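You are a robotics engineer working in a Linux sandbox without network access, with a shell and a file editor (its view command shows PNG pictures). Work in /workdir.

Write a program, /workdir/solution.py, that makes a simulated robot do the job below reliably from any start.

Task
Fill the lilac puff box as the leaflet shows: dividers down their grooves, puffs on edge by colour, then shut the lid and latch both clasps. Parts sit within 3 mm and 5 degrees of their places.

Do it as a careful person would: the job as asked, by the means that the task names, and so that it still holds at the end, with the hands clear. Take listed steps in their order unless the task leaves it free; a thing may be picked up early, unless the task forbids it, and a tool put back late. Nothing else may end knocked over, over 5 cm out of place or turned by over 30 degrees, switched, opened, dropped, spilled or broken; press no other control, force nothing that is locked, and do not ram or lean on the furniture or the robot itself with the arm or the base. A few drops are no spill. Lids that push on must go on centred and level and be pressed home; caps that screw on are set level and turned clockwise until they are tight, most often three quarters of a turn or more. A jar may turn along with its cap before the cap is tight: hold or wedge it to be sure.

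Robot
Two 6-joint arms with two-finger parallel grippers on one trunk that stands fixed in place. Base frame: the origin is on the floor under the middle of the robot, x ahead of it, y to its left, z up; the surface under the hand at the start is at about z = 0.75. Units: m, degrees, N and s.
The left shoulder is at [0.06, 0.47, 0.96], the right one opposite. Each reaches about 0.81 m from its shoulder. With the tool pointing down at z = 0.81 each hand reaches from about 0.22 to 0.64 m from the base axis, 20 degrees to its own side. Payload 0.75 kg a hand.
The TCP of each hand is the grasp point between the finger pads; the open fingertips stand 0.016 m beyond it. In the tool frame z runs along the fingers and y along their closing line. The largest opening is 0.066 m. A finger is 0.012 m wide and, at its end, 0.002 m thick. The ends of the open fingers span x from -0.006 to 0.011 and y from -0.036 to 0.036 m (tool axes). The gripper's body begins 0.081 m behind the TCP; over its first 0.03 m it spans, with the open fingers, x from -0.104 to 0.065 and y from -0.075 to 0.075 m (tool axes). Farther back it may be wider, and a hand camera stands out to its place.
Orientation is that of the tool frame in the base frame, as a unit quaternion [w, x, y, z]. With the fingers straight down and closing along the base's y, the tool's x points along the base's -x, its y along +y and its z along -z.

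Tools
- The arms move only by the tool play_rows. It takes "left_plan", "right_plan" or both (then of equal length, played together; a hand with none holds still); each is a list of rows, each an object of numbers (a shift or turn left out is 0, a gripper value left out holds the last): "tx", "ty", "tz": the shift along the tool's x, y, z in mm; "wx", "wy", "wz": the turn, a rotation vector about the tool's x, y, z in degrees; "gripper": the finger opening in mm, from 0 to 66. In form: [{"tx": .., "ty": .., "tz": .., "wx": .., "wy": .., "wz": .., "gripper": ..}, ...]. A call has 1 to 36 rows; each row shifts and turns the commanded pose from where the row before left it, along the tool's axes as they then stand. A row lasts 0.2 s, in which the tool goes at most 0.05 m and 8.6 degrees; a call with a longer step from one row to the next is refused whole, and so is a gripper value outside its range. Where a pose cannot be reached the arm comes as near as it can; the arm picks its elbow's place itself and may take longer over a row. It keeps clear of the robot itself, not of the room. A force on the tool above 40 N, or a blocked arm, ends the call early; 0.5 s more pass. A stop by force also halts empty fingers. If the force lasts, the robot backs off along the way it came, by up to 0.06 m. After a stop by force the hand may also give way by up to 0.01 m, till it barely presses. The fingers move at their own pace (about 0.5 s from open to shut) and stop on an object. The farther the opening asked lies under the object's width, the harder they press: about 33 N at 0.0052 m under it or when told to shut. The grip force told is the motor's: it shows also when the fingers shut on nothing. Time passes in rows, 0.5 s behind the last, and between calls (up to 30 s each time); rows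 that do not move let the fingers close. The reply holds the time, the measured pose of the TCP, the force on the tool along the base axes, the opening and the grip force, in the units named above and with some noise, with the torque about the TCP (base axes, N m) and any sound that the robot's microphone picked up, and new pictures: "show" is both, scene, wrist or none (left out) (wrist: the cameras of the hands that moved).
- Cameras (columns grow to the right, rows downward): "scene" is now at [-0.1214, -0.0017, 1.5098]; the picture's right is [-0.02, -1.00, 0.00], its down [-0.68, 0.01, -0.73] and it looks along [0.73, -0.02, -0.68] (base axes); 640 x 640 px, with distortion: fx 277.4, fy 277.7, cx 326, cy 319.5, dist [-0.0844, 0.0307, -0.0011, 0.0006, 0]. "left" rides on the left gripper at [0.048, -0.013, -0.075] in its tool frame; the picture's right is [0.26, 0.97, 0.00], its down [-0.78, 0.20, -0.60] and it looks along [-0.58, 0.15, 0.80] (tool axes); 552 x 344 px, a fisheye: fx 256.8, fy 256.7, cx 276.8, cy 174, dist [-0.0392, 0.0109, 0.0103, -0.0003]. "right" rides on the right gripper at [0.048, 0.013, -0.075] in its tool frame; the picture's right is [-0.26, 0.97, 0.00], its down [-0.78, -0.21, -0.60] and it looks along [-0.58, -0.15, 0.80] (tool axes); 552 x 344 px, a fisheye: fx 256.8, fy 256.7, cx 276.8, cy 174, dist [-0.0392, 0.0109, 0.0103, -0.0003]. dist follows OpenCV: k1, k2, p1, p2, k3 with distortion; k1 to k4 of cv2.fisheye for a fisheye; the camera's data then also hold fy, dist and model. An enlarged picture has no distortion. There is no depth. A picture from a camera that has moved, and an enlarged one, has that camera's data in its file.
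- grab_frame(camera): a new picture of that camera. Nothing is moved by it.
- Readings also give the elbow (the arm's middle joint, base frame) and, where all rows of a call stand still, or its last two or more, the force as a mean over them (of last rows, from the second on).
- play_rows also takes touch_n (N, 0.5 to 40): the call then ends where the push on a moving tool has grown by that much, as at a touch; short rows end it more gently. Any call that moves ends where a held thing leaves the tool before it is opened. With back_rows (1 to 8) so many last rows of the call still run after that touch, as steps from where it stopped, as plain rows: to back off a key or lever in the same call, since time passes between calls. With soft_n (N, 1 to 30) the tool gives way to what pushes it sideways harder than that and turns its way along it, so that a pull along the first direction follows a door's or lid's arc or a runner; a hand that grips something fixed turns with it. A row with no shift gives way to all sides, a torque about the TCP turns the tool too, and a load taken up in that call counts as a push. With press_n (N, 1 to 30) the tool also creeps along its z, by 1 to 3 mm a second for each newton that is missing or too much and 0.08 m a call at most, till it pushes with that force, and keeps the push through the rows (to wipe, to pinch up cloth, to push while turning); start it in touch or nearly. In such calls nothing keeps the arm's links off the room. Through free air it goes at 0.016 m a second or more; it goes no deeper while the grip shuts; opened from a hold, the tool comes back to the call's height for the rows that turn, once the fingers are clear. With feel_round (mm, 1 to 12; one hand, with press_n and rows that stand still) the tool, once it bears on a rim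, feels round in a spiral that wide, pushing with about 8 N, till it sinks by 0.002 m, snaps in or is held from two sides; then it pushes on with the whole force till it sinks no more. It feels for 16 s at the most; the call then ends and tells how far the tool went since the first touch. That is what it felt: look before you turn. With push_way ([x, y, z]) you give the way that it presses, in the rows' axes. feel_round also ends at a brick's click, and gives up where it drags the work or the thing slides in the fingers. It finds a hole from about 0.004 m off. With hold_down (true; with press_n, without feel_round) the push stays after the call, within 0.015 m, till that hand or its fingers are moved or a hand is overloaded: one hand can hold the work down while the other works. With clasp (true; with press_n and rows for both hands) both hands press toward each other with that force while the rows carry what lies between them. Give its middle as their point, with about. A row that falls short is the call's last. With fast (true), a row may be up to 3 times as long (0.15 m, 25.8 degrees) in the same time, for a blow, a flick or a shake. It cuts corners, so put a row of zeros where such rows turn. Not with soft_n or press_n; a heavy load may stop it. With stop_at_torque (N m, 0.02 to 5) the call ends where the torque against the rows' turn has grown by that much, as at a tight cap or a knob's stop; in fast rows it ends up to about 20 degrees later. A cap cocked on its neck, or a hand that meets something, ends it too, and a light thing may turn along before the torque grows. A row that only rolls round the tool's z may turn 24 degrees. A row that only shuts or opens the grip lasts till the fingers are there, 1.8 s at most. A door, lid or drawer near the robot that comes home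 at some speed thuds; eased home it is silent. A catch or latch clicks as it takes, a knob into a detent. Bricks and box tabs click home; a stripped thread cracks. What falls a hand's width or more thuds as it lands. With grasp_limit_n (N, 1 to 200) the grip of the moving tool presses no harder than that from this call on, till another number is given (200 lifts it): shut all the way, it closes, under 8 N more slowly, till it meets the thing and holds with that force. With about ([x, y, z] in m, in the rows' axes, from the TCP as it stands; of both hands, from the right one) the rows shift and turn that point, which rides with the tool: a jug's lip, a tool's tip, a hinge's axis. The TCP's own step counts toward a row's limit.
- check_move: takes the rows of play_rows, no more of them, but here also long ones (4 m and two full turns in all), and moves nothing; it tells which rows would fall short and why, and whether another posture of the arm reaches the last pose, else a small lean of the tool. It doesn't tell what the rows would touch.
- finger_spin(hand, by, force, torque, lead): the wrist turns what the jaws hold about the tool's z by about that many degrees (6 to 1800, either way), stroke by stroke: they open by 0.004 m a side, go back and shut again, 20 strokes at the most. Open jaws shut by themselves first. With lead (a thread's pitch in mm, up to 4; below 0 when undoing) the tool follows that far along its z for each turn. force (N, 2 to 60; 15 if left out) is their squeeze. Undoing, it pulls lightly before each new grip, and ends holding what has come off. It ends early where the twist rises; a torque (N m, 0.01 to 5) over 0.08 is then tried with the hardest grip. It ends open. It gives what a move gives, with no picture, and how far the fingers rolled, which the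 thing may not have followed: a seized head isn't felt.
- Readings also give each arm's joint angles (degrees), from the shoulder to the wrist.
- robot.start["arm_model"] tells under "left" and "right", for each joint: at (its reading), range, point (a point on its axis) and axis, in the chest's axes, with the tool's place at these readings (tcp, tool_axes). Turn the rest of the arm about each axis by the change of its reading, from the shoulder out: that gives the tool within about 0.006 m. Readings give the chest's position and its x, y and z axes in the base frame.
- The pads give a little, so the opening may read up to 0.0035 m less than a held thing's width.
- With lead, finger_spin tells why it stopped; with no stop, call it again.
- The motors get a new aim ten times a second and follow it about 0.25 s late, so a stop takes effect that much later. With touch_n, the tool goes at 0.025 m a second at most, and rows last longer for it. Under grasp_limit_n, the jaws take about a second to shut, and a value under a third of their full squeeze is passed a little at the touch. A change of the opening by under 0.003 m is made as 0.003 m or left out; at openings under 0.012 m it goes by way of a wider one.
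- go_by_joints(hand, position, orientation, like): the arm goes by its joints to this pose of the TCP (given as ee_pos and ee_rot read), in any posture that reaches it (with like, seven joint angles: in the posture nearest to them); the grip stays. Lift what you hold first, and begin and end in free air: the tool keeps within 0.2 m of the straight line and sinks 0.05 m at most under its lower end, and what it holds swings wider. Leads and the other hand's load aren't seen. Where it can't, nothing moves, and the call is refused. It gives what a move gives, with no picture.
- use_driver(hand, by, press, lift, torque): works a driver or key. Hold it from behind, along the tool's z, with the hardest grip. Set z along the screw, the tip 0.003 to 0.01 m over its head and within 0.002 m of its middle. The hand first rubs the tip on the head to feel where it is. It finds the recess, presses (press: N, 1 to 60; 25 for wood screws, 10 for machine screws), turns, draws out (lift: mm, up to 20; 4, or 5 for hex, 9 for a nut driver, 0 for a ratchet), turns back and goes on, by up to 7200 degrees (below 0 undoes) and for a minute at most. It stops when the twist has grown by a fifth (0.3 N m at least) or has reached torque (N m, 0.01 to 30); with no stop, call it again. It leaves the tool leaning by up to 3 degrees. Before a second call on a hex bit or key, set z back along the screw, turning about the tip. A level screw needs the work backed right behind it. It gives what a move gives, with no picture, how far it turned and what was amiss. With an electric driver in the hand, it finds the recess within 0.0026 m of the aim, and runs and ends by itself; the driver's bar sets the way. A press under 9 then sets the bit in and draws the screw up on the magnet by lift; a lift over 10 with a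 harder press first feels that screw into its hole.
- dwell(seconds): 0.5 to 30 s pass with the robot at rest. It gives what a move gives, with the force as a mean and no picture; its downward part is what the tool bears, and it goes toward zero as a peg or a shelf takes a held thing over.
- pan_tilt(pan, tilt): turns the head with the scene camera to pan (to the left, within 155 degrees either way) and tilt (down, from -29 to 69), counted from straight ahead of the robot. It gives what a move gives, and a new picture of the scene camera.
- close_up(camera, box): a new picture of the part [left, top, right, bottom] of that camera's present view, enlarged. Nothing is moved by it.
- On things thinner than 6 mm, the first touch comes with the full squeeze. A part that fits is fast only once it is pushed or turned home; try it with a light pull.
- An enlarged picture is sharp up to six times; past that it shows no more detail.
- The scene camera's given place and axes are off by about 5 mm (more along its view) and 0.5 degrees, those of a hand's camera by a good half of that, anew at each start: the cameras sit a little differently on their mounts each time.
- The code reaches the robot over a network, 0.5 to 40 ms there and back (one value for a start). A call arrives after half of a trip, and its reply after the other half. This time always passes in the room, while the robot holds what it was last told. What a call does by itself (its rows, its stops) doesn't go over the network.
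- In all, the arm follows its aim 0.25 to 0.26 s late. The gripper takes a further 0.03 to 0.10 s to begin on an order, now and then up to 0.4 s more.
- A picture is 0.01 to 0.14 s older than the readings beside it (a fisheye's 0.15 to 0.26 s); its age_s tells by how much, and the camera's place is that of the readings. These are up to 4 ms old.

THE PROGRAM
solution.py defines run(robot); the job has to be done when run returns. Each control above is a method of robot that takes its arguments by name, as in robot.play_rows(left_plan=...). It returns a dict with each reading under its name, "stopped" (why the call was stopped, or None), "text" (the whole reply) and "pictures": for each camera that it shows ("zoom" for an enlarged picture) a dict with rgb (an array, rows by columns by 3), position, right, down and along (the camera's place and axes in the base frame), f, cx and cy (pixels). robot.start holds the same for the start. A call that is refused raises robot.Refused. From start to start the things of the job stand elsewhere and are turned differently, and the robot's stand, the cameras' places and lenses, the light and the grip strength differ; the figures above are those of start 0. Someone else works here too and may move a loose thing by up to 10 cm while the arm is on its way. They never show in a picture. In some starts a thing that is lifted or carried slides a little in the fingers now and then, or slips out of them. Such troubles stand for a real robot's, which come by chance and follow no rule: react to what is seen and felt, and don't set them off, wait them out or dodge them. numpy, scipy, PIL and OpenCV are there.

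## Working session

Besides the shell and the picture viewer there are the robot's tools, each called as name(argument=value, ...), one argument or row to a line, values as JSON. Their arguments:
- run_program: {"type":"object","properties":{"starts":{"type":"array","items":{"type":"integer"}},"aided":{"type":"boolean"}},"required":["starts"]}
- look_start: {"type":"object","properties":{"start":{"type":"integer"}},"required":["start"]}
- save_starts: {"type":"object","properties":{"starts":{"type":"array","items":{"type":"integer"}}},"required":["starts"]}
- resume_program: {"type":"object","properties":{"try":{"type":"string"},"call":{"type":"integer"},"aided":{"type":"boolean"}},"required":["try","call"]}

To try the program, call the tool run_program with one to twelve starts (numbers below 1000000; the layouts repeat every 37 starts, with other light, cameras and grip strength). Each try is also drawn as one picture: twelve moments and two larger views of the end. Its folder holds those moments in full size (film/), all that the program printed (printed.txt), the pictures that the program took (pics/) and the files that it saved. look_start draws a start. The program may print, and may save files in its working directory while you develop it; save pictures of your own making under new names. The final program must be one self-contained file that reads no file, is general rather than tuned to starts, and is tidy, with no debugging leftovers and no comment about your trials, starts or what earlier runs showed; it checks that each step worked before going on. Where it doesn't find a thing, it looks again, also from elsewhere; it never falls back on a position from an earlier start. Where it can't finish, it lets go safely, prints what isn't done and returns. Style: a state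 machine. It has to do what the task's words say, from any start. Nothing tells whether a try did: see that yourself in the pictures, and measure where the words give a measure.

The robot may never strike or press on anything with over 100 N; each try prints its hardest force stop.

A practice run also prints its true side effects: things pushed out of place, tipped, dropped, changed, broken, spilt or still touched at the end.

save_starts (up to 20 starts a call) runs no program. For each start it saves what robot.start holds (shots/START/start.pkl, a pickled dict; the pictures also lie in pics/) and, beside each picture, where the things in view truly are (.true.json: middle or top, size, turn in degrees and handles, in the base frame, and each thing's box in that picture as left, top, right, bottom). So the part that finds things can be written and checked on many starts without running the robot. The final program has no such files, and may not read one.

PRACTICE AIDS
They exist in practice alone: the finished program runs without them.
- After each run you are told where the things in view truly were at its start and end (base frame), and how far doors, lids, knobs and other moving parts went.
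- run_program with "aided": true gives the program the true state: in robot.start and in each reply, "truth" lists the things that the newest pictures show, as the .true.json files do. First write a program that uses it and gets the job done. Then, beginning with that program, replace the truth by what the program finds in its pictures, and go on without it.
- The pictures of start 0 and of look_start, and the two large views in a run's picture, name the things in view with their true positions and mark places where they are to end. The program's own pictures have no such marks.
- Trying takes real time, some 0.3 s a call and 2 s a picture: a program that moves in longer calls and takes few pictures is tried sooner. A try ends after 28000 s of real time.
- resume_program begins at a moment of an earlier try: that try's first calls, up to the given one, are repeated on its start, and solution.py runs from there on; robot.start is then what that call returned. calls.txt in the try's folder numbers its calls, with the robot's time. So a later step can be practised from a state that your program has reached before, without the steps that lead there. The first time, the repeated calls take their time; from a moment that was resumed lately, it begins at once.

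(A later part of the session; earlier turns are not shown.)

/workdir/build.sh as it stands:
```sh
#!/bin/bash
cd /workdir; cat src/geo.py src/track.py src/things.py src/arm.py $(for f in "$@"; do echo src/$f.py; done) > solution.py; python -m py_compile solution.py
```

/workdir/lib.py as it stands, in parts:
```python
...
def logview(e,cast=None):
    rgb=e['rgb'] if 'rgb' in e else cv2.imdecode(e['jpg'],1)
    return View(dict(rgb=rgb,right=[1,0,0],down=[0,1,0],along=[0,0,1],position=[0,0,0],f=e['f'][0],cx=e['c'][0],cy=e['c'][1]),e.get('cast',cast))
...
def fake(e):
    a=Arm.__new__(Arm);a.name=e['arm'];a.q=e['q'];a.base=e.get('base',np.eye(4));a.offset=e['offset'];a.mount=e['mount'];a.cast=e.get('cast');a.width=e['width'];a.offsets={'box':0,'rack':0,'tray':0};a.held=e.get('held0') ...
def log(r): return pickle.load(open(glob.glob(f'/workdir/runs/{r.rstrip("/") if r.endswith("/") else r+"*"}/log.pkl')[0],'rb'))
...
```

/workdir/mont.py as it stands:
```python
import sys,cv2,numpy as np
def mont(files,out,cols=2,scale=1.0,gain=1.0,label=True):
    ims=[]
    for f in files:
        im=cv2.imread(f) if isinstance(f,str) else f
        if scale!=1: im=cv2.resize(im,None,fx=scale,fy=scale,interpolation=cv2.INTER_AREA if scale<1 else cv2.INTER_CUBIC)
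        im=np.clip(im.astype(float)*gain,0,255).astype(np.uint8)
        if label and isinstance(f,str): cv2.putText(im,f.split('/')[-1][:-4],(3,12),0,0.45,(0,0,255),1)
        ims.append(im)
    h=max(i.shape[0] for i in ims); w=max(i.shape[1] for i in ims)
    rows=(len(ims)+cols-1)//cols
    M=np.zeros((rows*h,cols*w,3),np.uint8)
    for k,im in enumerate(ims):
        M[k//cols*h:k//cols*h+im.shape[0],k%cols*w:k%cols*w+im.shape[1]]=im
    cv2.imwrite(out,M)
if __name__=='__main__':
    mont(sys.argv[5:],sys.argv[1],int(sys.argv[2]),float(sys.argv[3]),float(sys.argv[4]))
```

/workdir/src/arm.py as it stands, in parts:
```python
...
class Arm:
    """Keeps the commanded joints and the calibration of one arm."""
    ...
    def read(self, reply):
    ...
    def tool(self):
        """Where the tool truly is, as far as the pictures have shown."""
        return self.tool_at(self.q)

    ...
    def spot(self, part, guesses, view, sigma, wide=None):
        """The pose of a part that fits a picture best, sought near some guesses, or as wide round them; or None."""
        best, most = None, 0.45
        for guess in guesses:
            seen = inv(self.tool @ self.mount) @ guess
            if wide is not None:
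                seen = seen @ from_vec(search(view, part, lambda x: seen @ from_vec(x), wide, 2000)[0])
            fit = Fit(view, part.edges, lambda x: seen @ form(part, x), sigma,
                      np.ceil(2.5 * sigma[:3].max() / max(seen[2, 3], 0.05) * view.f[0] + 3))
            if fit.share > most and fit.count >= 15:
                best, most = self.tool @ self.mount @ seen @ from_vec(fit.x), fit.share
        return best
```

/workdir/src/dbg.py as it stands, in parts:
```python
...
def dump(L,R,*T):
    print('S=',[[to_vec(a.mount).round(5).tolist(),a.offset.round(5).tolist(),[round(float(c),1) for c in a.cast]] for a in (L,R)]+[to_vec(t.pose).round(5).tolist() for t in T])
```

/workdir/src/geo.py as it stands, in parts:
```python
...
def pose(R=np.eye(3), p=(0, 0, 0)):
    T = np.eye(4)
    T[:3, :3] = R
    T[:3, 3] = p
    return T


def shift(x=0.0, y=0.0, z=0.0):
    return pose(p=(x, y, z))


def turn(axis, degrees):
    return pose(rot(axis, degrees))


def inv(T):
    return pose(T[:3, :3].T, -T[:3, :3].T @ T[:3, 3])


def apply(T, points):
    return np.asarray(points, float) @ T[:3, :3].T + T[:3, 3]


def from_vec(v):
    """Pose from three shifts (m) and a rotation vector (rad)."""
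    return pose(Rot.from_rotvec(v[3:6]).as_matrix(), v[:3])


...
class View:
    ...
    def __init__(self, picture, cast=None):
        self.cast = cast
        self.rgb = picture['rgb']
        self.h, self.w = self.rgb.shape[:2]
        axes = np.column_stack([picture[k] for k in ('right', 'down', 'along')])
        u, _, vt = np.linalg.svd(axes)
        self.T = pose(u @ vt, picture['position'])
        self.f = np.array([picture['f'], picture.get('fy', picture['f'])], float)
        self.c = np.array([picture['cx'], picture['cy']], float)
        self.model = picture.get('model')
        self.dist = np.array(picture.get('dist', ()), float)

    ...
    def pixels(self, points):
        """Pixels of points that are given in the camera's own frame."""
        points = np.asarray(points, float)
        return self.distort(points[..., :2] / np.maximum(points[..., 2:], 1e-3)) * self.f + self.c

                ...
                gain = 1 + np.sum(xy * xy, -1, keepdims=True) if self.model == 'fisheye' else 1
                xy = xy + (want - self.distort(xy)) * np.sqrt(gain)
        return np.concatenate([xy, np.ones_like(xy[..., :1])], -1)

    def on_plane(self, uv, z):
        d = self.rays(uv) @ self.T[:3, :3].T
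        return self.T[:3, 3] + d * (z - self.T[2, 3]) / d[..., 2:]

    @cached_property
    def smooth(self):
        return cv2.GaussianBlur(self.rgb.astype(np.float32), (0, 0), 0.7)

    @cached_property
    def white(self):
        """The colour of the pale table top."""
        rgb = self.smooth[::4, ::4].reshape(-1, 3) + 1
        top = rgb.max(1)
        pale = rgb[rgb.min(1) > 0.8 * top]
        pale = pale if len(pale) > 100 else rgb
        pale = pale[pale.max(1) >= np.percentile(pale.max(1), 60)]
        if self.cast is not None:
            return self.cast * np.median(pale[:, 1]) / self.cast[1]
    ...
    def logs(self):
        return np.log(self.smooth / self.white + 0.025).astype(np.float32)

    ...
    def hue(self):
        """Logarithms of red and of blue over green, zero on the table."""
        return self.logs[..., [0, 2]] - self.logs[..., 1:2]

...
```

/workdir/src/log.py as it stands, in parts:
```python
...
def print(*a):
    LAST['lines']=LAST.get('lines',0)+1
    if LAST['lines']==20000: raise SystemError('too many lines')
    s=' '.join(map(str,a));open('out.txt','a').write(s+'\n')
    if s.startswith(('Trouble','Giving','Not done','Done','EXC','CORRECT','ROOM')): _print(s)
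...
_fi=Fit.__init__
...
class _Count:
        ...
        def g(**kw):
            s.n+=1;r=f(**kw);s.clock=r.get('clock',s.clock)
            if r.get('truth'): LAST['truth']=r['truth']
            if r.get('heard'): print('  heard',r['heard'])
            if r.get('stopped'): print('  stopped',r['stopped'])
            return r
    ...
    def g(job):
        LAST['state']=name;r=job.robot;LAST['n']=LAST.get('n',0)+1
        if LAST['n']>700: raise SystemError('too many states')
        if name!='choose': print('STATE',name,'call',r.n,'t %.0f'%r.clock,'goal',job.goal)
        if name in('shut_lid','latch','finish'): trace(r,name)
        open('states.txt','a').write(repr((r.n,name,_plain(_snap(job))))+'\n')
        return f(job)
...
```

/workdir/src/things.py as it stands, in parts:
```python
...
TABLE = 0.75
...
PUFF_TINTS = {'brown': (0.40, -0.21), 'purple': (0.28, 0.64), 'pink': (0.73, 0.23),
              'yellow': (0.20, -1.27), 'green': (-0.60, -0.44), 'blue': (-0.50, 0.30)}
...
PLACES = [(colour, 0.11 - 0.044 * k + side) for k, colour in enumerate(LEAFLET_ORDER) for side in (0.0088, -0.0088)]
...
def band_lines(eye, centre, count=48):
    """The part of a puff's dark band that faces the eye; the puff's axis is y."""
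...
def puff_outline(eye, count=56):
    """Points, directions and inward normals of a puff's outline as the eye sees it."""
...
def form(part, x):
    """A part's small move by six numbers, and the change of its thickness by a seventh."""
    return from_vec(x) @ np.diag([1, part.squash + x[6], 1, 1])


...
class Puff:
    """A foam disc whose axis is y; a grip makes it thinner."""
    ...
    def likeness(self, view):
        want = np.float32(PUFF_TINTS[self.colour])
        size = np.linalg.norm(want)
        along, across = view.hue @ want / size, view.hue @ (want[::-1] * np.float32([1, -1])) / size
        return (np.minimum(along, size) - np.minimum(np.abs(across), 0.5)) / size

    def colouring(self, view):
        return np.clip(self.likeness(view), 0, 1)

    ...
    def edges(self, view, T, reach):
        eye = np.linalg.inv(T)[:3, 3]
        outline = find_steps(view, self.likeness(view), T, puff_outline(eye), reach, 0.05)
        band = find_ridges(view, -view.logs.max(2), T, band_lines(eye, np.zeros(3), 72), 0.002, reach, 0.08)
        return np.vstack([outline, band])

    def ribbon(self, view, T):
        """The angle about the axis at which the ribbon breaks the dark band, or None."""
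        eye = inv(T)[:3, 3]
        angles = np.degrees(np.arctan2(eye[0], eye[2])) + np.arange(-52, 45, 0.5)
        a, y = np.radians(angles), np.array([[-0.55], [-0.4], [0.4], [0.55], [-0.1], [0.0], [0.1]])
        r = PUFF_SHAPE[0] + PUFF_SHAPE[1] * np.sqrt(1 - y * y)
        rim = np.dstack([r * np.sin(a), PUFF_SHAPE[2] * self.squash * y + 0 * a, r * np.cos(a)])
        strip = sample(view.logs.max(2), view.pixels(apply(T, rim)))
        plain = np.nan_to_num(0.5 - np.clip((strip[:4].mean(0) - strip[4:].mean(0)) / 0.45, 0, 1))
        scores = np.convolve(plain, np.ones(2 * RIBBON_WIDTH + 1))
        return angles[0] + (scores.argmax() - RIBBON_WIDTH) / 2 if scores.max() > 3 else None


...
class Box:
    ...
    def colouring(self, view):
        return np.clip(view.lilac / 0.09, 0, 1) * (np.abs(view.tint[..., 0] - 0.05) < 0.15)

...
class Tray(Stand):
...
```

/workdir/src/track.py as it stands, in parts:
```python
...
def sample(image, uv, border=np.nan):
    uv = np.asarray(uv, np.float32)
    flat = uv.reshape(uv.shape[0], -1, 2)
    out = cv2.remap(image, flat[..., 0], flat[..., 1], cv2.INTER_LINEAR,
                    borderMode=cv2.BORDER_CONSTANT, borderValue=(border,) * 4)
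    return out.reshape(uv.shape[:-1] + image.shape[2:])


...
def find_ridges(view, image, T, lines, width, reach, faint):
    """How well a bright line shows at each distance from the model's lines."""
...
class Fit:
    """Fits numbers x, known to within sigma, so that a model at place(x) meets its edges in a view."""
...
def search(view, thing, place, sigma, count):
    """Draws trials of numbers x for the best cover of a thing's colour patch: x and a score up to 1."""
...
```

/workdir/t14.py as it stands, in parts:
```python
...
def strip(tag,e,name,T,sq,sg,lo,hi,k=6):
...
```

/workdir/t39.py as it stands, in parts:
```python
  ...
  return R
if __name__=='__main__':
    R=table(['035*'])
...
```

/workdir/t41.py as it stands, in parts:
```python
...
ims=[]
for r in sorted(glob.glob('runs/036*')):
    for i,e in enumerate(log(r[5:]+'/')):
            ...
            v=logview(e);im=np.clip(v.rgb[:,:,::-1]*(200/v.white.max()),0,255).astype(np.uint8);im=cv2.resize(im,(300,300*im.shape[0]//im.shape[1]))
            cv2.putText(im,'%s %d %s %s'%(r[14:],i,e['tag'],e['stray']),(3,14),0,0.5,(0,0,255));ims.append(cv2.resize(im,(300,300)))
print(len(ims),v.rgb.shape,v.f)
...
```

View /workdir/v/m.png

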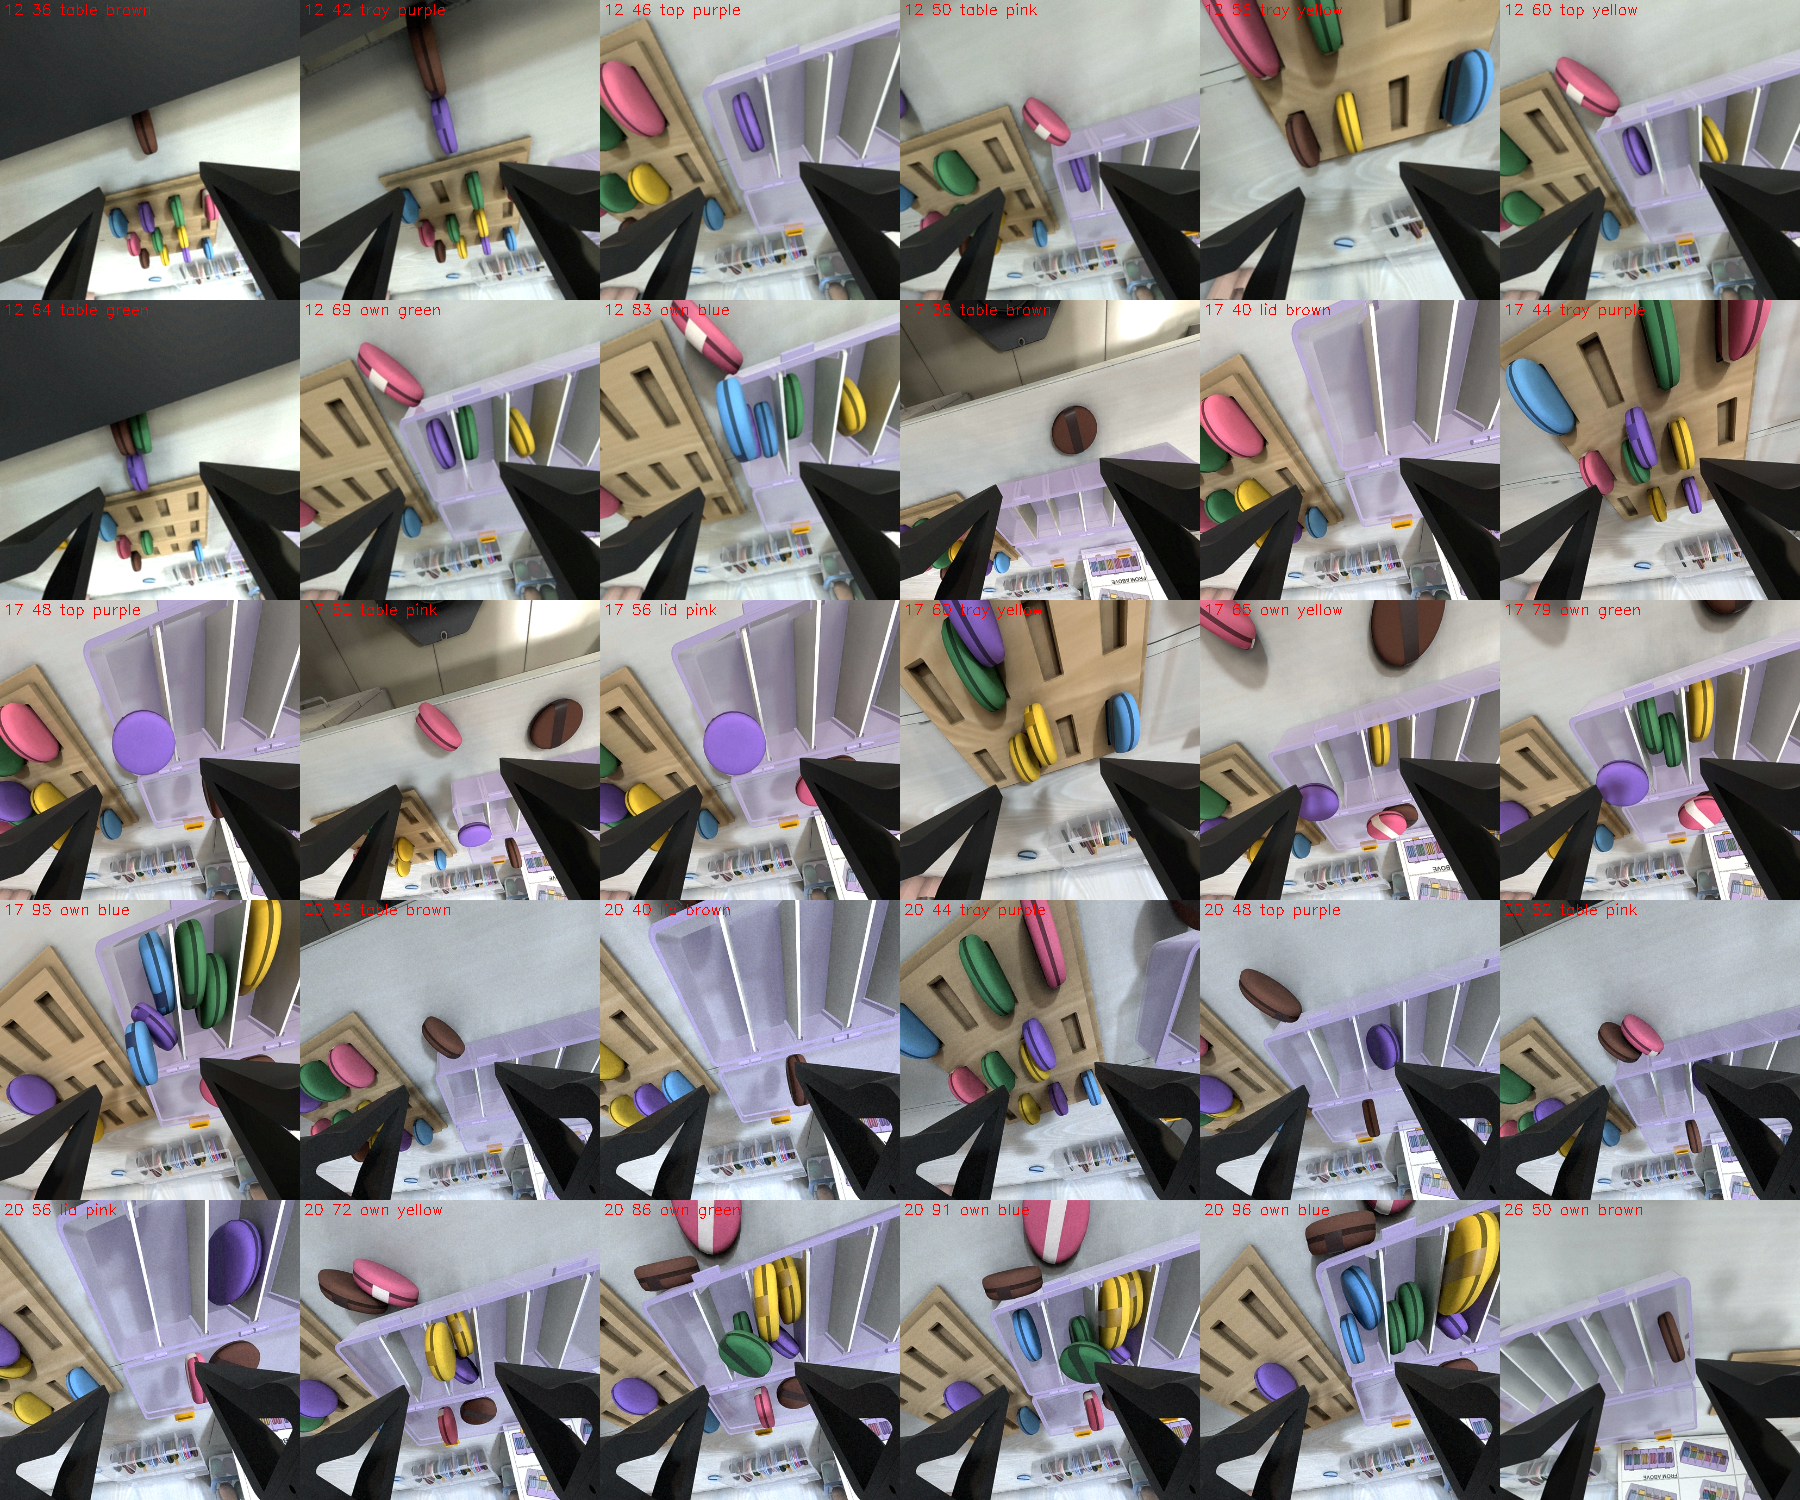

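```bash
cd /workdir && cat > t42.py <<'EOF'
from lib import *
import sys,time
from multiprocessing import Pool
STANCES = [turn('z', yaw) @ turn('x', lean) for lean, step in ((0, 30), (30, 45), (60, 72), (90, 360))
           for yaw in range(0, 360 if lean else 180, step)]
FALLEN = np.r_[0.003, 0.003, 0.003, np.radians([5, 0.01, 5]), 0.05]
ANYHOW = np.r_[0.02, 0.02, 0.02, np.radians([15, 0.01, 15])]
def patches(puff, view, camera, known):
    mask = np.zeros((view.h, view.w), np.uint8)
    for P in known:
        T = inv(camera) @ P
        if T[2, 3] > 0.04:
            cv2.fillConvexPoly(mask, np.rint(view.pixels(apply(T, puff_outline(inv(T)[:3, 3])[:, :3]))).astype(np.int32), 1)
    view.hue[cv2.dilate(mask, np.ones((5, 5), np.uint8)) > 0] = np.nan
    coloured = cv2.morphologyEx((puff.colouring(view) > 0.62).astype(np.uint8), cv2.MORPH_OPEN, np.ones((3, 3), np.uint8))
    coloured = cv2.morphologyEx(coloured, cv2.MORPH_CLOSE, np.ones((7, 7), np.uint8))
    stats, middles = (a[1:] for a in cv2.connectedComponentsWithStats(coloured)[2:])
    rays = view.rays(middles) @ camera[:3, :3].T
    depths = (TABLE + 0.04 - camera[2, 3]) / np.minimum(rays[:, 2], -1e-3)
    areas = stats[:, 4] * (depths / view.f[0]) ** 2
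    return [camera[:3, 3] + d * ray for d, ray, area in zip(depths, rays, areas) if 0.0002 < area < 0.008 and d < 1.3]
def one(a):
    r,i=a;L=log(r+'/');e=L[i];v=logview(e);arm=fake(e);arm.offset=e['offset'];tool=e['tool1'];cam=tool@e['mount']
    Arm.tool=property(lambda s:tool)
    puff=Puff(e['stray']);B=e['poses']['box'];tray=e['poses']['tray']
    tr={tuple(x['centre']):x for x in e['truth']+e['truth2'] if 'cushion' in x['name'] and e['stray'] in x['name']}
    tr=sorted(tr.values(),key=lambda x:np.linalg.norm(np.array(x['centre'])[:2]-e['origin'][:2,3]))
    known=[tray@shift(*Tray.slots[j]) for j in e['full'] if e['colours'][j]==e['stray']]
    known+=[B@shift(0,PLACES[j][1],0.031)@T for j,T in e['known'].items() if PLACES[j][0]==e['stray'] and T is not None and not np.allclose(T,np.eye(4))]
    v.logs,v.hue
    im=np.clip(v.rgb[:,:,::-1]*(200/v.white.max()),0,255).astype(np.uint8).copy()
    t0=time.time();ps=sorted(patches(puff,v,cam,known),key=lambda p:np.linalg.norm(p[:2]-e['origin'][:2,3]))[:3]
    fits=[];_fi=Fit.__init__
    def rec(s,*a,**k): _fi(s,*a,**k);fits.append(s)
    Fit.__init__=rec
    seen=arm.spot(puff,[pose(p=p)@S for p in ps for S in STANCES],v,FALLEN,ANYHOW);Fit.__init__=_fi
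    s='%s %d %s %s near %d patches %d t %.0f '%(r[9:],i,e['tag'],e['stray'],e['near'],len(ps),time.time()-t0)
    for p in ps: cv2.circle(im,tuple(int(x) for x in v.pixels(apply(inv(cam),p))),5,(255,255,255),2)
    if fits:
        f=max(fits,key=lambda f:f.share*(f.count>=15));s+='share %.2f n %d alike %d '%(f.share,f.count,sum(g.share>f.share-0.05 for g in fits))
        for p,k in zip(v.pixels(apply(f.T,f.found[:,:3])),f.met): cv2.circle(im,(int(p[0]*16),int(p[1]*16)),22,(0,255,0) if k else (0,0,255),-1,cv2.LINE_AA,4)
    if seen is not None:
        s+='lean %.0f '%np.degrees(np.arcsin(abs(seen[2,1])))
        if tr:
            x=min(tr,key=lambda x:np.linalg.norm(x['centre']-seen[:3,3]));s+='true %.0f err %s'%(abs(x['tilt']-90),((seen[:3,3]-x['centre'])*1000).round())
    else: s+='NONE'
    cv2.putText(im,'%s %d %s'%(r[9:],i,e['stray']),(3,22),0,0.8,(0,0,255),2)
    return s,cv2.resize(im,(360,360),interpolation=cv2.INTER_AREA),e['near']
if __name__=='__main__':
    jobs=[(r[5:],i) for r in sorted(glob.glob('runs/036*')) for i,e in enumerate(log(r[5:]+'/')) if 'stray' in e]
    with Pool(8,maxtasksperchild=1) as p: R=p.map(one,jobs,1)
    for s,_,_ in R: print(s)
    pickle.dump(R,open('v/t42.pkl','wb'))
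EOF
nproc; time OMP_NUM_THREADS=1 python t42.py
```

```text
2multiprocessing.pool.RemoteTraceback: 
"""
Traceback (most recent call last):
  File "/workdir/t42.py", line 36, in one
    seen=arm.spot(puff,[pose(p=p)@S for p in ps for S in STANCES],v,FALLEN,ANYHOW);Fit.__init__=_fi
  File "<string>", line 290, in spot
  File "/workdir/t42.py", line 34, in rec
    def rec(s,*a,**k): _fi(s,*a,**k);fits.append(s)
                       ~~~^^^^^^^^^^
  File "<string>", line 121, in __init__
  File "<string>", line 132, in scan
  File "<string>", line 151, in edges
  File "<string>", line 53, in find_ridges
ValueError: zero-size array to reduction operation maximum which has no identity
"""

The above exception was the direct cause of the following exception:

Traceback (most recent call last):
  File "/workdir/t42.py", line 51, in <module>
    with Pool(8,maxtasksperchild=1) as p: R=p.map(one,jobs,1)
                                            ~~~~~^^^^^^^^^^^^
ValueError: zero-size array to reduction operation maximum which has no identity

real	2m7.812s
user	4m9.831s
sys	0m2.323s
```

```bash
cd /workdir && python - <<'EOF'
s=open('src/things.py').read()
s=s.replace("""        band = find_ridges(view, -view.logs.max(2), T, band_lines(eye, np.zeros(3), 72), 0.002, reach, 0.08)
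        return np.vstack([outline, band])
""","""        band = band_lines(eye, np.zeros(3), 72)
        return np.vstack([outline, find_ridges(view, view.darkness, T, band, 0.002, reach, 0.08)]) if len(band) else outline
""")
s=s.replace("strip = sample(view.logs.max(2), view.pixels(apply(T, rim)))","strip = -sample(view.darkness, view.pixels(apply(T, rim)))")
s=s.replace("""        want = np.float32(PUFF_TINTS[self.colour])
        size = np.linalg.norm(want)
        along, across = view.hue @ want / size, view.hue @ (want[::-1] * np.float32([1, -1])) / size
        return (np.minimum(along, size) - np.minimum(np.abs(across), 0.5)) / size
""","""        if self.colour not in view.likenesses:
            want = np.float32(PUFF_TINTS[self.colour])
            size = np.linalg.norm(want)
            along, across = view.hue @ want / size, view.hue @ (want[::-1] * np.float32([1, -1])) / size
            view.likenesses[self.colour] = (np.minimum(along, size) - np.minimum(np.abs(across), 0.5)) / size
        return view.likenesses[self.colour]
""")
open('src/things.py','w').write(s)
s=open('src/geo.py').read()
s=s.replace("""        self.cast = cast
        self.rgb""","""        self.cast, self.likenesses = cast, {}
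        self.rgb""")
s=s.replace("""    @cached_property
    def hue(self):""","""    @cached_property
    def darkness(self):
        return -self.logs.max(2)

    @cached_property
    def hue(self):""")
open('src/geo.py','w').write(s)
s=open('src/arm.py').read()
old=s[s.index("        best, most = None, 0.45\n"):]
new='''        camera, best, most = self.tool @ self.mount, None, 0.45
        seeds = [inv(camera) @ guess for guess in guesses]
        if wide is not None:
            trials = [(*search(view, part, lambda x: seed @ from_vec(x), wide, 1500), seed) for seed in seeds]
            seeds = [seed @ from_vec(x) for x, _, seed in sorted(trials, key=lambda trial: -trial[1])[:8]]
        for seed in seeds:
            fit = Fit(view, part.edges, lambda x: seed @ form(part, x), sigma,
                      np.ceil(2.5 * sigma[:3].max() / max(seed[2, 3], 0.05) * view.f[0] + 3))
            if fit.share > most and fit.count >= 15:
                best, most = camera @ seed @ from_vec(fit.x), fit.share
        return best
'''
s=s.replace(old,new)
open('src/arm.py','w').write(s)
EOF
sed -i 's/Pool(8/Pool(2/' t42.py; time OMP_NUM_THREADS=1 python t42.py
```

```text
12 35 table brown near 0 patches 1 t 0 share 0.74 n 48 alike 4 lean 1 true 0 err [ -6.  -5. -55.]
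12 36 table brown near 1 patches 1 t 1 share 0.82 n 64 alike 4 lean 1 true 0 err [ 22.  -1. -42.]
12 41 tray purple near 0 patches 1 t 1 share 0.94 n 74 alike 8 lean 0 true 0 err [-8.  2.  7.]
12 42 tray purple near 1 patches 1 t 1 share 0.90 n 69 alike 8 lean 0 true 0 err [-2.  2.  2.]
12 45 top purple near 0 patches 1 t 1 share 1.00 n 79 alike 8 lean 1 true 0 err [-7.  7. -4.]
12 46 top purple near 1 patches 1 t 0 share 0.99 n 77 alike 8 lean 0 true 0 err [-2.  5. -1.]
12 49 table pink near 0 patches 1 t 1 share 0.92 n 73 alike 3 lean 0 true 0 err [-8.  2. -0.]
12 50 table pink near 1 patches 1 t 0 share 0.90 n 69 alike 5 lean 0 true 0 err [-2.  5.  1.]
12 55 tray yellow near 0 patches 1 t 0 share 0.86 n 30 alike 1 lean 18 true 90 err [-6.  8. -5.]
12 56 tray yellow near 1 patches 0 t 0 NONE
12 59 top yellow near 0 patches 2 t 1 share 0.77 n 60 alike 5 lean 1 true 0 err [  3.   9. -15.]
12 60 top yellow near 1 patches 2 t 1 share 0.72 n 56 alike 3 lean 2 true 0 err [ 10.  16. -20.]
12 63 table green near 0 patches 1 t 1 share 0.75 n 44 alike 3 lean 2 true 0 err [ -8.  -6. -25.]
12 64 table green near 1 patches 1 t 0 share 0.55 n 43 alike 2 lean 16 true 0 err [ 29.  -8. -56.]
12 68 own green near 0 patches 1 t 0 share 0.92 n 73 alike 4 lean 5 true 0 err [  6.  10. -21.]
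12 69 own green near 1 patches 1 t 1 share 0.88 n 69 alike 8 lean 1 true 0 err [-1.  7. -5.]
12 82 own blue near 0 patches 1 t 0 share 0.99 n 77 alike 2 lean 1 
12 83 own blue near 1 patches 2 t 1 share 1.00 n 78 alike 2 lean 0 
17 35 table brown near 0 patches 2 t 1 share 1.00 n 57 alike 8 lean 88 true 90 err [ 4. -5. -1.]
17 36 table brown near 1 patches 2 t 1 share 1.00 n 55 alike 8 lean 88 true 90 err [ 2. -4.  1.]
17 39 lid brown near 0 patches 1 t 1 share 0.82 n 65 alike 5 lean 2 true 0 err [ 10.   9. -23.]
17 40 lid brown near 1 patches 0 t 0 NONE
17 43 tray purple near 0 patches 1 t 1 share 0.92 n 72 alike 8 lean 0 true 0 err [ 2. -2.  2.]
17 44 tray purple near 1 patches 1 t 1 share 0.91 n 70 alike 8 lean 1 true 0 err [ 1. -2.  3.]
17 47 top purple near 0 patches 2 t 1 share 0.92 n 69 alike 7 lean 1 true 0 err [-2.  1.  3.]
17 48 top purple near 1 patches 2 t 1 share 1.00 n 55 alike 8 lean 84 true 85 err [-0. -5.  0.]
17 51 table pink near 0 patches 1 t 1 share 0.92 n 73 alike 8 lean 0 true 0 err [-0. -4.  2.]
17 52 table pink near 1 patches 1 t 1 share 0.92 n 71 alike 8 lean 1 true 0 err [-0. -6.  1.]
17 55 lid pink near 0 patches 2 t 1 share 0.85 n 58 alike 5 lean 87 true 90 err [-2. -7.  4.]
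17 56 lid pink near 1 patches 1 t 1 share 0.47 n 37 alike 7 lean 1 true 90 err [ 71.   3. -65.]
17 59 tray yellow near 0 patches 1 t 1 share 0.92 n 72 alike 8 lean 0 true 0 err [-1. -1.  2.]
17 60 tray yellow near 1 patches 1 t 0 share 0.90 n 60 alike 7 lean 0 true 0 err [-1. -1.  2.]
17 64 own yellow near 0 patches 2 t 1 share 0.79 n 62 alike 5 lean 3 true 0 err [ 13.   7. -33.]
17 65 own yellow near 1 patches 3 t 1 share 0.51 n 40 alike 8 lean 20 true 0 err [ 26.   6. -39.]
17 78 own green near 0 patches 1 t 1 share 0.55 n 43 alike 8 lean 3 true 0 err [-8. -1. 62.]
17 79 own green near 1 patches 1 t 1 share 0.43 n 33 alike 8 NONE
17 94 own blue near 0 patches 2 t 1 share 0.91 n 71 alike 3 lean 3 
17 95 own blue near 1 patches 2 t 1 share 0.83 n 63 alike 4 lean 1 
20 35 table brown near 0 patches 1 t 1 share 0.97 n 77 alike 6 lean 1 true 0 err [ 3. -4. -4.]
20 36 table brown near 1 patches 1 t 1 share 0.97 n 75 alike 8 lean 0 true 0 err [ 2. -5. -1.]
20 39 lid brown near 0 patches 1 t 1 share 0.95 n 75 alike 8 lean 1 true 0 err [ 3. -2. -5.]
20 40 lid brown near 1 patches 1 t 1 share 0.61 n 47 alike 7 lean 8 true 0 err [ 3. -1. -3.]
20 43 tray purple near 0 patches 1 t 1 share 1.00 n 78 alike 7 lean 1 true 0 err [ 6. -9.  3.]
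20 44 tray purple near 1 patches 1 t 1 share 0.97 n 75 alike 8 lean 1 true 0 err [ 6. -8.  3.]
20 47 top purple near 0 patches 3 t 1 share 0.99 n 75 alike 6 lean 2 true 0 err [3. 1. 4.]
20 48 top purple near 1 patches 2 t 1 share 0.91 n 69 alike 7 lean 24 true 25 err [ 1. -0.  1.]
20 51 table pink near 0 patches 1 t 1 share 0.78 n 61 alike 8 lean 1 true 0 err [ 2. -5.  4.]
20 52 table pink near 1 patches 1 t 1 share 0.86 n 66 alike 8 lean 2 true 0 err [ 2. -5.  1.]
20 55 lid pink near 0 patches 1 t 1 share 0.92 n 72 alike 7 lean 3 true 0 err [ 7. -1. -5.]
20 56 lid pink near 1 patches 1 t 1 share 0.58 n 45 alike 8 lean 9 true 0 err [12.  3. -9.]
20 71 own yellow near 0 patches 2 t 1 share 0.44 n 34 alike 4 NONE
20 72 own yellow near 1 patches 1 t 1 share 0.92 n 71 alike 5 lean 11 true 11 err [ 0. -2.  2.]
20 85 own green near 0 patches 2 t 1 share 0.89 n 64 alike 8 lean 55 true 56 err [ 7. -4. -2.]
20 86 own green near 1 patches 2 t 1 share 0.89 n 66 alike 2 lean 54 true 56 err [ 4. -3. -1.]
20 90 own blue near 0 patches 1 t 1 share 1.00 n 78 alike 5 lean 1 
20 91 own blue near 1 patches 2 t 1 share 0.99 n 76 alike 6 lean 1 
20 95 own blue near 0 patches 1 t 1 share 0.92 n 72 alike 7 lean 15 
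20 96 own blue near 1 patches 1 t 1 share 0.87 n 67 alike 7 lean 15 
26 49 own brown near 0 patches 1 t 1 share 1.00 n 79 alike 8 lean 1 true 0 err [-3.  5. -7.]
26 50 own brown near 1 patches 1 t 1 share 0.99 n 77 alike 8 lean 0 true 0 err [-3.  2. -2.]
26 54 own brown near 0 patches 1 t 1 share 0.51 n 40 alike 1 lean 7 true 0 err [-9.  3. 69.]
26 55 own brown near 1 patches 1 t 1 share 0.83 n 64 alike 3 lean 0 true 0 err [  4.   2. -15.]
26 59 own purple near 0 patches 2 t 1 share 1.00 n 76 alike 4 lean 29 true 29 err [-4.  4.  1.]
26 60 own purple near 1 patches 1 t 1 share 1.00 n 75 alike 8 lean 28 true 29 err [-2.  2. -1.]
26 64 own purple near 0 patches 2 t 1 share 0.90 n 70 alike 1 lean 0 true 0 err [-3.  4.  3.]
26 65 own purple near 1 patches 1 t 1 share 0.84 n 64 alike 3 lean 0 true 0 err [-4.  3.  1.]
26 76 own pink near 0 patches 1 t 1 share 0.53 n 41 alike 5 lean 3 true 0 err [-8. 11. 64.]
26 77 own pink near 1 patches 1 t 1 share 0.43 n 33 alike 6 NONE
26 88 own yellow near 0 patches 2 t 1 share 0.95 n 74 alike 2 lean 1 true 0 err [ 0.  4. -4.]
26 89 own yellow near 1 patches 2 t 1 share 0.87 n 68 alike 2 lean 1 true 1 err [-1.  3. -1.]
26 93 own green near 0 patches 1 t 1 share 0.90 n 71 alike 8 lean 0 true 0 err [ 0.  1. -3.]
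26 94 own green near 1 patches 1 t 1 share 0.82 n 64 alike 8 lean 0 true 0 err [  9.   5. -18.]
26 98 own green near 0 patches 1 t 1 share 0.97 n 76 alike 1 lean 0 true 0 err [-1.  4. -1.]
26 99 own green near 1 patches 1 t 1 share 0.95 n 73 alike 2 lean 1 true 0 err [-0.  3.  0.]
26 109 own blue near 0 patches 2 t 1 share 1.00 n 78 alike 7 lean 0 
26 110 own blue near 1 patches 2 t 1 share 0.99 n 76 alike 3 lean 0 
3 45 table brown near 0 patches 1 t 1 share 0.91 n 71 alike 5 lean 0 true 0 err [ 2. -1. -2.]
3 46 table brown near 1 patches 1 t 1 share 0.95 n 73 alike 8 lean 1 true 0 err [ 2. -3. -2.]
3 49 lid brown near 0 patches 1 t 1 share 1.00 n 78 alike 8 lean 1 true 0 err [ 1. -4. -5.]
3 50 lid brown near 1 patches 1 t 1 share 0.94 n 72 alike 8 lean 0 true 0 err [-1. -4. -1.]
3 53 tray purple near 0 patches 1 t 1 share 0.96 n 74 alike 5 lean 20 true 22 err [-2. -2. 10.]
3 54 tray purple near 1 patches 1 t 1 share 0.96 n 72 alike 7 lean 20 true 22 err [-1. -2.  5.]
3 57 top purple near 0 patches 2 t 1 share 0.90 n 71 alike 8 lean 22 true 22 err [4. 0. 5.]
3 58 top purple near 1 patches 2 t 1 share 0.96 n 73 alike 6 lean 11 true 12 err [-0. -2.  0.]
3 61 table pink near 0 patches 0 t 0 NONE
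3 62 table pink near 1 patches 0 t 0 NONE
3 65 lid pink near 0 patches 1 t 1 share 0.83 n 65 alike 8 lean 4 true 0 err [-1. -2.  0.]
3 66 lid pink near 1 patches 1 t 1 share 0.82 n 62 alike 6 lean 3 true 0 err [ 1. -2. -2.]
3 76 own yellow near 0 patches 2 t 1 share 0.54 n 42 alike 1 lean 8 true 0 err [-4.  4. 28.]
3 77 own yellow near 1 patches 1 t 0 share 0.85 n 66 alike 1 lean 0 true 0 err [-2. -1.  2.]
3 89 own green near 0 patches 2 t 1 share 0.97 n 76 alike 2 lean 1 true 1 err [-1. -2. -1.]
3 90 own green near 1 patches 2 t 1 share 0.92 n 71 alike 3 lean 1 true 1 err [-2. -2.  1.]
3 100 own blue near 0 patches 1 t 1 share 0.96 n 75 alike 2 lean 1 
3 101 own blue near 1 patches 1 t 1 share 0.94 n 73 alike 3 lean 1 
9 57 table brown near 0 patches 1 t 1 share 0.95 n 75 alike 7 lean 0 true 0 err [ 3.  3. -4.]
9 58 table brown near 1 patches 1 t 1 share 0.97 n 76 alike 7 lean 0 true 0 err [ 1.  3. -1.]
9 62 own brown near 0 patches 2 t 1 share 0.91 n 71 alike 2 lean 1 true 0 err [  3.  10. -14.]
9 63 own brown near 1 patches 2 t 1 share 0.78 n 61 alike 1 lean 1 true 0 err [ 16.  15. -30.]
9 67 own purple near 0 patches 2 t 1 share 0.92 n 73 alike 7 lean 1 true 0 err [-1.  4.  1.]
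9 68 own purple near 1 patches 1 t 1 share 0.87 n 67 alike 8 lean 0 true 0 err [-1.  3.  1.]
9 72 own purple near 0 patches 2 t 1 share 0.86 n 68 alike 5 lean 1 true 0 err [-0.  4. -1.]
9 73 own purple near 1 patches 2 t 1 share 0.81 n 62 alike 8 lean 1 true 0 err [-1.  1.  1.]
9 86 own pink near 0 patches 1 t 1 share 0.92 n 73 alike 3 lean 0 true 0 err [ 1.  3. -1.]
9 87 own pink near 1 patches 1 t 1 share 0.92 n 72 alike 1 lean 1 true 0 err [ 0.  4. -1.]
9 100 own yellow near 0 patches 2 t 1 share 0.47 n 36 alike 2 lean 19 true 0 err [ -5. -11.  27.]
9 101 own yellow near 1 patches 2 t 1 share 0.97 n 75 alike 1 lean 0 true 0 err [-0.  3. -0.]
9 111 own green near 0 patches 1 t 1 share 0.81 n 64 alike 2 lean 0 true 0 err [-0.  1. -5.]
9 112 own green near 1 patches 1 t 1 share 0.81 n 62 alike 2 lean 1 true 0 err [1. 3. 0.]
9 125 own blue near 0 patches 1 t 1 share 1.00 n 78 alike 7 lean 1 
9 126 own blue near 1 patches 1 t 1 share 1.00 n 77 alike 4 lean 1 
real	0m36.282s
user	1m8.950s
sys	0m2.280s
```

```bash
cd /workdir && for d in runs/0[0-3]*; do if [ -f $d/out.txt ]; then n=$(grep -c "^STATE" $d/out.txt); e=$(grep "^END" $d/out.txt | cut -c1-10); echo "$d states $n $e"; awk '/^STATE/{s=$0} /left the fingers/{print "      ",s,"|",$0}' $d/out.txt; fi; done | grep -B1 "left the" ; grep -h "held ok" runs/03[05]*/out.txt | wc -l; grep -E "held ok" runs/0{27,30,35}*/out.txt | python3 -c "
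import sys,re
for l in sys.stdin:
    v=[float(x) for x in re.findall(r'-?\d+\.?\d*',l.split('by')[1].split('at')[0])]
    if max(map(abs,v[:3]))>3.5 or max(map(abs,v[3:]))>5: print(l.strip()[:150])
"
```

```text
runs/024_start2 states 43 END t 568 
       STATE seat_puff call 371 t 556 goal 5 | Trouble: the pink puff has left the fingers
--
runs/027_start10 states 380 
       STATE seat_puff call 505 t 767 goal 5 | Trouble: the pink puff has left the fingers
--
runs/030_start0 states 66 END t 843 
       STATE seat_puff call 150 t 223 goal 1 | Trouble: the brown puff has left the fingers
--
runs/030_start13 states 63 END t 802 
       STATE seat_puff call 341 t 504 goal 5 | Trouble: the pink puff has left the fingers
--
runs/035_start10 states 74 END t 850 
       STATE seat_puff call 218 t 338 goal 1 | Trouble: the brown puff has left the fingers
--
runs/035_start2 states 72 END t 957 
       STATE seat_puff call 336 t 492 goal 5 | Trouble: the pink puff has left the fingers
1542
runs/027_start1/out.txt:  133    held ok s 0.88 n 66 by [-5.6  1.   1.1] [ 1.   0.  -0.3] at [  13.9 -334.3  108.7] [1.2 0.1 1. ]
runs/027_start1/out.txt:  164    held ok s 0.83 n 63 by [-4.3  0.9  0.7] [-0.3  0.  -0.1] at [  -7.9 -115.5  104.6] [-1.3 -0.3  0.3]
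runs/027_start10/out.txt:  83    held ok s 0.63 n 47 by [-0.6  0.3 14. ] [ 6.6  0.  -0.3] at [ -2.5  99.8 119. ] [ 6.6  0.3 -0.2]
runs/027_start10/out.txt:  88    held ok s 0.73 n 55 by [ 1.9 -2.4 -1.7] [-7.8 -0.   0. ] at [ 20.3 100.6  41.8] [-7.3  0.2  0.1]
runs/027_start10/out.txt:  100    held ok s 0.67 n 50 by [8.4 0.2 5.1] [-0.6  0.   0.3] at [ 9.1 74.  46.4] [-1.6 -0.2 -0.1]
runs/027_start10/out.txt:  111    held ok s 0.87 n 66 by [-4.1  0.3  0.5] [ 0.1 -0.  -0.2] at [  41.2 -319.2  109. ] [ 0.2 -0.  21.6]
runs/027_start13/out.txt:  15    held ok s 0.63 n 38 by [ 1.3 -0.6  5.8] [ 0.3 -5.6 -0.3] at [  2.4 -46.9  42.9] [-0.2 -5.5 -0. ]
runs/027_start13/out.txt:  16    held ok s 0.94 n 89 by [-1.9  0.  -1.8] [-0.1  5.1  0.2] at [ -1.9 -44.9 112.4] [-0.6 -0.  -0.3]
runs/027_start13/out.txt:  17    held ok s 0.95 n 86 by [-0.7 -0.  -5.9] [ 0.   1.1 -0. ] at [  0.4 -44.1  87.7] [-0.3 -3.9 -0.3]
runs/027_start13/out.txt:  35    held ok s 0.72 n 43 by [ 2.2 -0.7  6. ] [ 0.1 -5.8 -0.6] at [ 4.1 41.6 41.9] [-0.1 -5.7 -1. ]
runs/027_start13/out.txt:  36    held ok s 0.98 n 90 by [-2.7  0.  -2.1] [-0.   5.3  0.3] at [ -3.8  41.9 111. ] [-0.  -0.   0.7]
runs/027_start13/out.txt:  39    held ok s 0.84 n 47 by [ 5.  -0.8  8.2] [  0.  -12.5  -1.2] at [ 6.6 41.5 45.1] [ -0.2 -12.3  -1.4]
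runs/027_start13/out.txt:  41    held ok s 0.69 n 49 by [-6.3 -0.1 -0.7] [0.  5.9 0.5] at [-3.5 42.6 92.9] [0.1 1.  0.4]
runs/027_start13/out.txt:  87    held ok s 0.83 n 62 by [-4.5 -0.6  1.7] [ 0.1 -0.  -0.1] at [ -6.9  56.6 107.4] [-0.   0.2 -0.3]
runs/027_start13/out.txt:  111    held ok s 0.86 n 65 by [-6.9  0.  -1.2] [-0.3  0.   0. ] at [ -7.9 -29.3 103.5] [-2.  -0.3  0.5]
runs/027_start18/out.txt:  13    held ok s 0.96 n 92 by [ 1.1 -3.4 -7.1] [0.3 0.5 0. ] at [  7.3 -88.9 102.2] [-0.  -4.5 -0.2]
runs/027_start18/out.txt:  16    held ok s 0.81 n 79 by [-6.   0.5  6.7] [-0.6 20.9 -0.2] at [  3.1 -89.1  64.2] [ 0.4 19.7 -0.2]
runs/027_start26/out.txt:  13    held ok s 0.90 n 86 by [ 0.2  1.  -5.2] [ 1.   0.4 -0.2] at [  9.6 -91.8 107.1] [ 1.5 -4.5 -0.1]
runs/027_start26/out.txt:  44    held ok s 0.60 n 51 by [6.3 0.5 3.7] [-0.2 -3.8  0.6] at [  6.2 -43.3  43.3] [-0.4 -3.5  0.5]
runs/027_start26/out.txt:  45    held ok s 0.84 n 78 by [-6.7  0.  -0.2] [-0.   3.7 -0.5] at [ -4.6 -42.5 109.4] [-0.1 -0.5 -0.3]
runs/027_start26/out.txt:  48    held ok s 0.68 n 58 by [ 6.1 -0.1 -0.1] [-0.  -1.5  0.3] at [  8.5 -43.1  36.8] [-0.2 -1.5  0.4]
runs/027_start27/out.txt:  39    held ok s 0.86 n 92 by [-3.5 -0.5 -2.3] [-0.9 11.4  0.2] at [  6.2 -42.   60. ] [-0.4  9.   0.1]
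runs/027_start27/out.txt:  43    held ok s 0.61 n 69 by [-10.6   0.3  -3.4] [-1.8 15.1 -0.1] at [  2.6 -42.1  52.5] [-1.1 12.9  0.3]
runs/027_start27/out.txt:  50    held ok s 0.61 n 74 by [-2.8 -0.3 -4.2] [0.3 8.6 0.6] at [ -7.1 -45.8  69.1] [0.3 6.2 0.3]
runs/027_start5/out.txt:  24    held ok s 0.66 n 41 by [ 5.9 -1.2  8.5] [  0.6 -11.3  -1.7] at [  7.  -45.7  44.7] [  0.7 -11.3  -2. ]
runs/027_start5/out.txt:  25    held ok s 0.98 n 98 by [-7.2  0.7 -5.8] [-0.5 10.9  1.9] at [ -5.2 -44.1 103.3] [-0.3  6.5  1.8]
runs/027_start9/out.txt:  19    held ok s 0.73 n 78 by [-6.8  0.6  1.5] [-2.  19.7 -0.3] at [  4.7 -87.7  59.4] [-1.1 17.8 -0.3]
runs/030_start1/out.txt:  36    held ok s 0.69 n 57 by [ 8.8 -0.2 -4.2] [-0.2 -0.5  0. ] at [ 9.  43.3 33. ] [ 0.2 -0.3  0.3]
runs/030_start1/out.txt:  163    held ok s 0.79 n 60 by [0.6 0.4 4.3] [ 1.  -0.   0.1] at [  1.  -56.6  47.3] [1.  0.3 0.2]
runs/030_start2/out.txt:  18    held ok s 0.91 n 58 by [-5.7 -0.   1.6] [-0.  -6.3 -0. ] at [ -5.8 -86.9  37.1] [ 0.3 -6.  -0.4]
runs/030_start2/out.txt:  22    held ok s 0.85 n 58 by [-6.8 -1.4  0.9] [0.4 4.4 2.1] at [ -1.  -91.1 113.5] [ 0.1 -0.1  4.6]
runs/030_start2/out.txt:  23    held ok s 0.68 n 47 by [-3.1  0.1  4.7] [0.2 2.1 0. ] at [ -0.9 -88.5  95. ] [ 0.7 -2.4  0.5]
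runs/030_start26/out.txt:  29    held ok s 0.70 n 62 by [ 8.2  0.2 -3.1] [ 0.3 -0.9 -0. ] at [  8.4 -43.6  35.7] [ 0.5 -0.8 -0. ]
runs/030_start27/out.txt:  23    held ok s 0.78 n 76 by [3.1 0.2 0.9] [ 0.2 -8.2  0.2] at [ 2.2 -0.2 78.8] [ -0.3 -11.7   0.8]
runs/030_start27/out.txt:  27    held ok s 0.95 n 80 by [ 1.7  0.  -0.1] [-2.2 -5.5  0. ] at [  4.1   1.2 109.1] [-1.9 -9.4 -0.3]
runs/030_start27/out.txt:  28    held ok s 0.62 n 42 by [-0.2  0.   3.9] [ 0.  -0.1 -0. ] at [ 0.8 -0.4 95.5] [ 0.1 -5.5  0.2]
runs/030_start27/out.txt:  34    held ok s 0.86 n 75 by [-9.1 -0.9  0.3] [-0.1  6.2  2. ] at [ -2.8   0.1 103.4] [0.5 1.8 2.4]
runs/030_start27/out.txt:  35    held ok s 0.81 n 59 by [-3.9 -0.   0. ] [0.  2.6 0.2] at [-2.3 -1.8 93.4] [ 0.1 -2.9  0.2]
runs/030_start8/out.txt:  15    held ok s 0.81 n 51 by [0.6 0.  3.4] [-0.  -6.2  0.1] at [  1.3 -88.2  40.8] [ 0.1 -5.9  0.3]
runs/030_start8/out.txt:  24    held ok s 0.64 n 43 by [-0.5 -0.   0.5] [-0.  -6.3  0. ] at [ -0.7 -87.6  81.6] [ 0.5 -9.8 -0.1]
runs/030_start8/out.txt:  29    held ok s 0.71 n 47 by [-4.1 -0.1 -2.9] [-0.1  8.3 -0. ] at [ -2.1 -88.4  89.3] [ 0.4  3.6 -0.2]
runs/030_start8/out.txt:  30    held ok s 0.65 n 41 by [ 1.2 -0.   4.5] [-0.  -0.9 -0. ] at [ -5.6 -86.4  76.4] [-0.4 -4.5  0. ]
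runs/035_start10/out.txt:  6    held ok s 0.74 n 71 by [-0.6  0.  -4.1] [ 0.  -0.6  0. ] at [  0.1 -43.8  71.5] [ 0.  -3.4  0.4]
runs/035_start10/out.txt:  86    held ok s 0.64 n 49 by [5.7 0.8 2.4] [-0.8 -0.   0.7] at [ 4.1 66.2 57.1] [-2.2 -1.8  0.3]
runs/035_start10/out.txt:  87    held ok s 0.75 n 56 by [-0.9 -1.4  9.6] [-0.7 -0.  -0.3] at [-10.1  70.  114.6] [-0.8  1.  -0.5]
runs/035_start10/out.txt:  89    held ok s 0.68 n 51 by [4.  0.2 5.1] [ 0.4 -0.   0.3] at [-2.8 63.9 61.8] [-0.2 -0.9 -0.3]
runs/035_start10/out.txt:  92    held ok s 0.81 n 61 by [6.8 2.4 8.9] [ 2.3 -0.   0.8] at [ 6.7 84.7 46.7] [3.1 0.6 1.6]
runs/035_start10/out.txt:  101    held ok s 0.75 n 56 by [-1.1  2.5 16.2] [-0.6  0.   1.4] at [-8.7 68.3 52.2] [-0.8  0.2  3. ]
runs/035_start10/out.txt:  102    held ok s 0.83 n 62 by [-2.8 -1.9  8.4] [ 0.9  0.  -0.6] at [-8.7 67.  56.1] [1.  0.1 0.2]
runs/035_start18/out.txt:  18    held ok s 0.97 n 100 by [-0.9 -0.  -4.5] [ 0.   1.4 -0. ] at [  1.8 -44.1  88.8] [ 0.1 -5.8  0.1]
runs/035_start18/out.txt:  39    held ok s 0.97 n 56 by [ 7.8 -0.   5. ] [ -0.  -26.9   0.1] at [  8.7  88.9 102.6] [ -0.1 -33.7   0.3]
runs/035_start27/out.txt:  138    held ok s 0.76 n 58 by [ 0.3 -0.7 -3.9] [-1.6 -0.  -0.1] at [ -0.9 -13.1  31.7] [-1.7 -0.3  0.1]
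```

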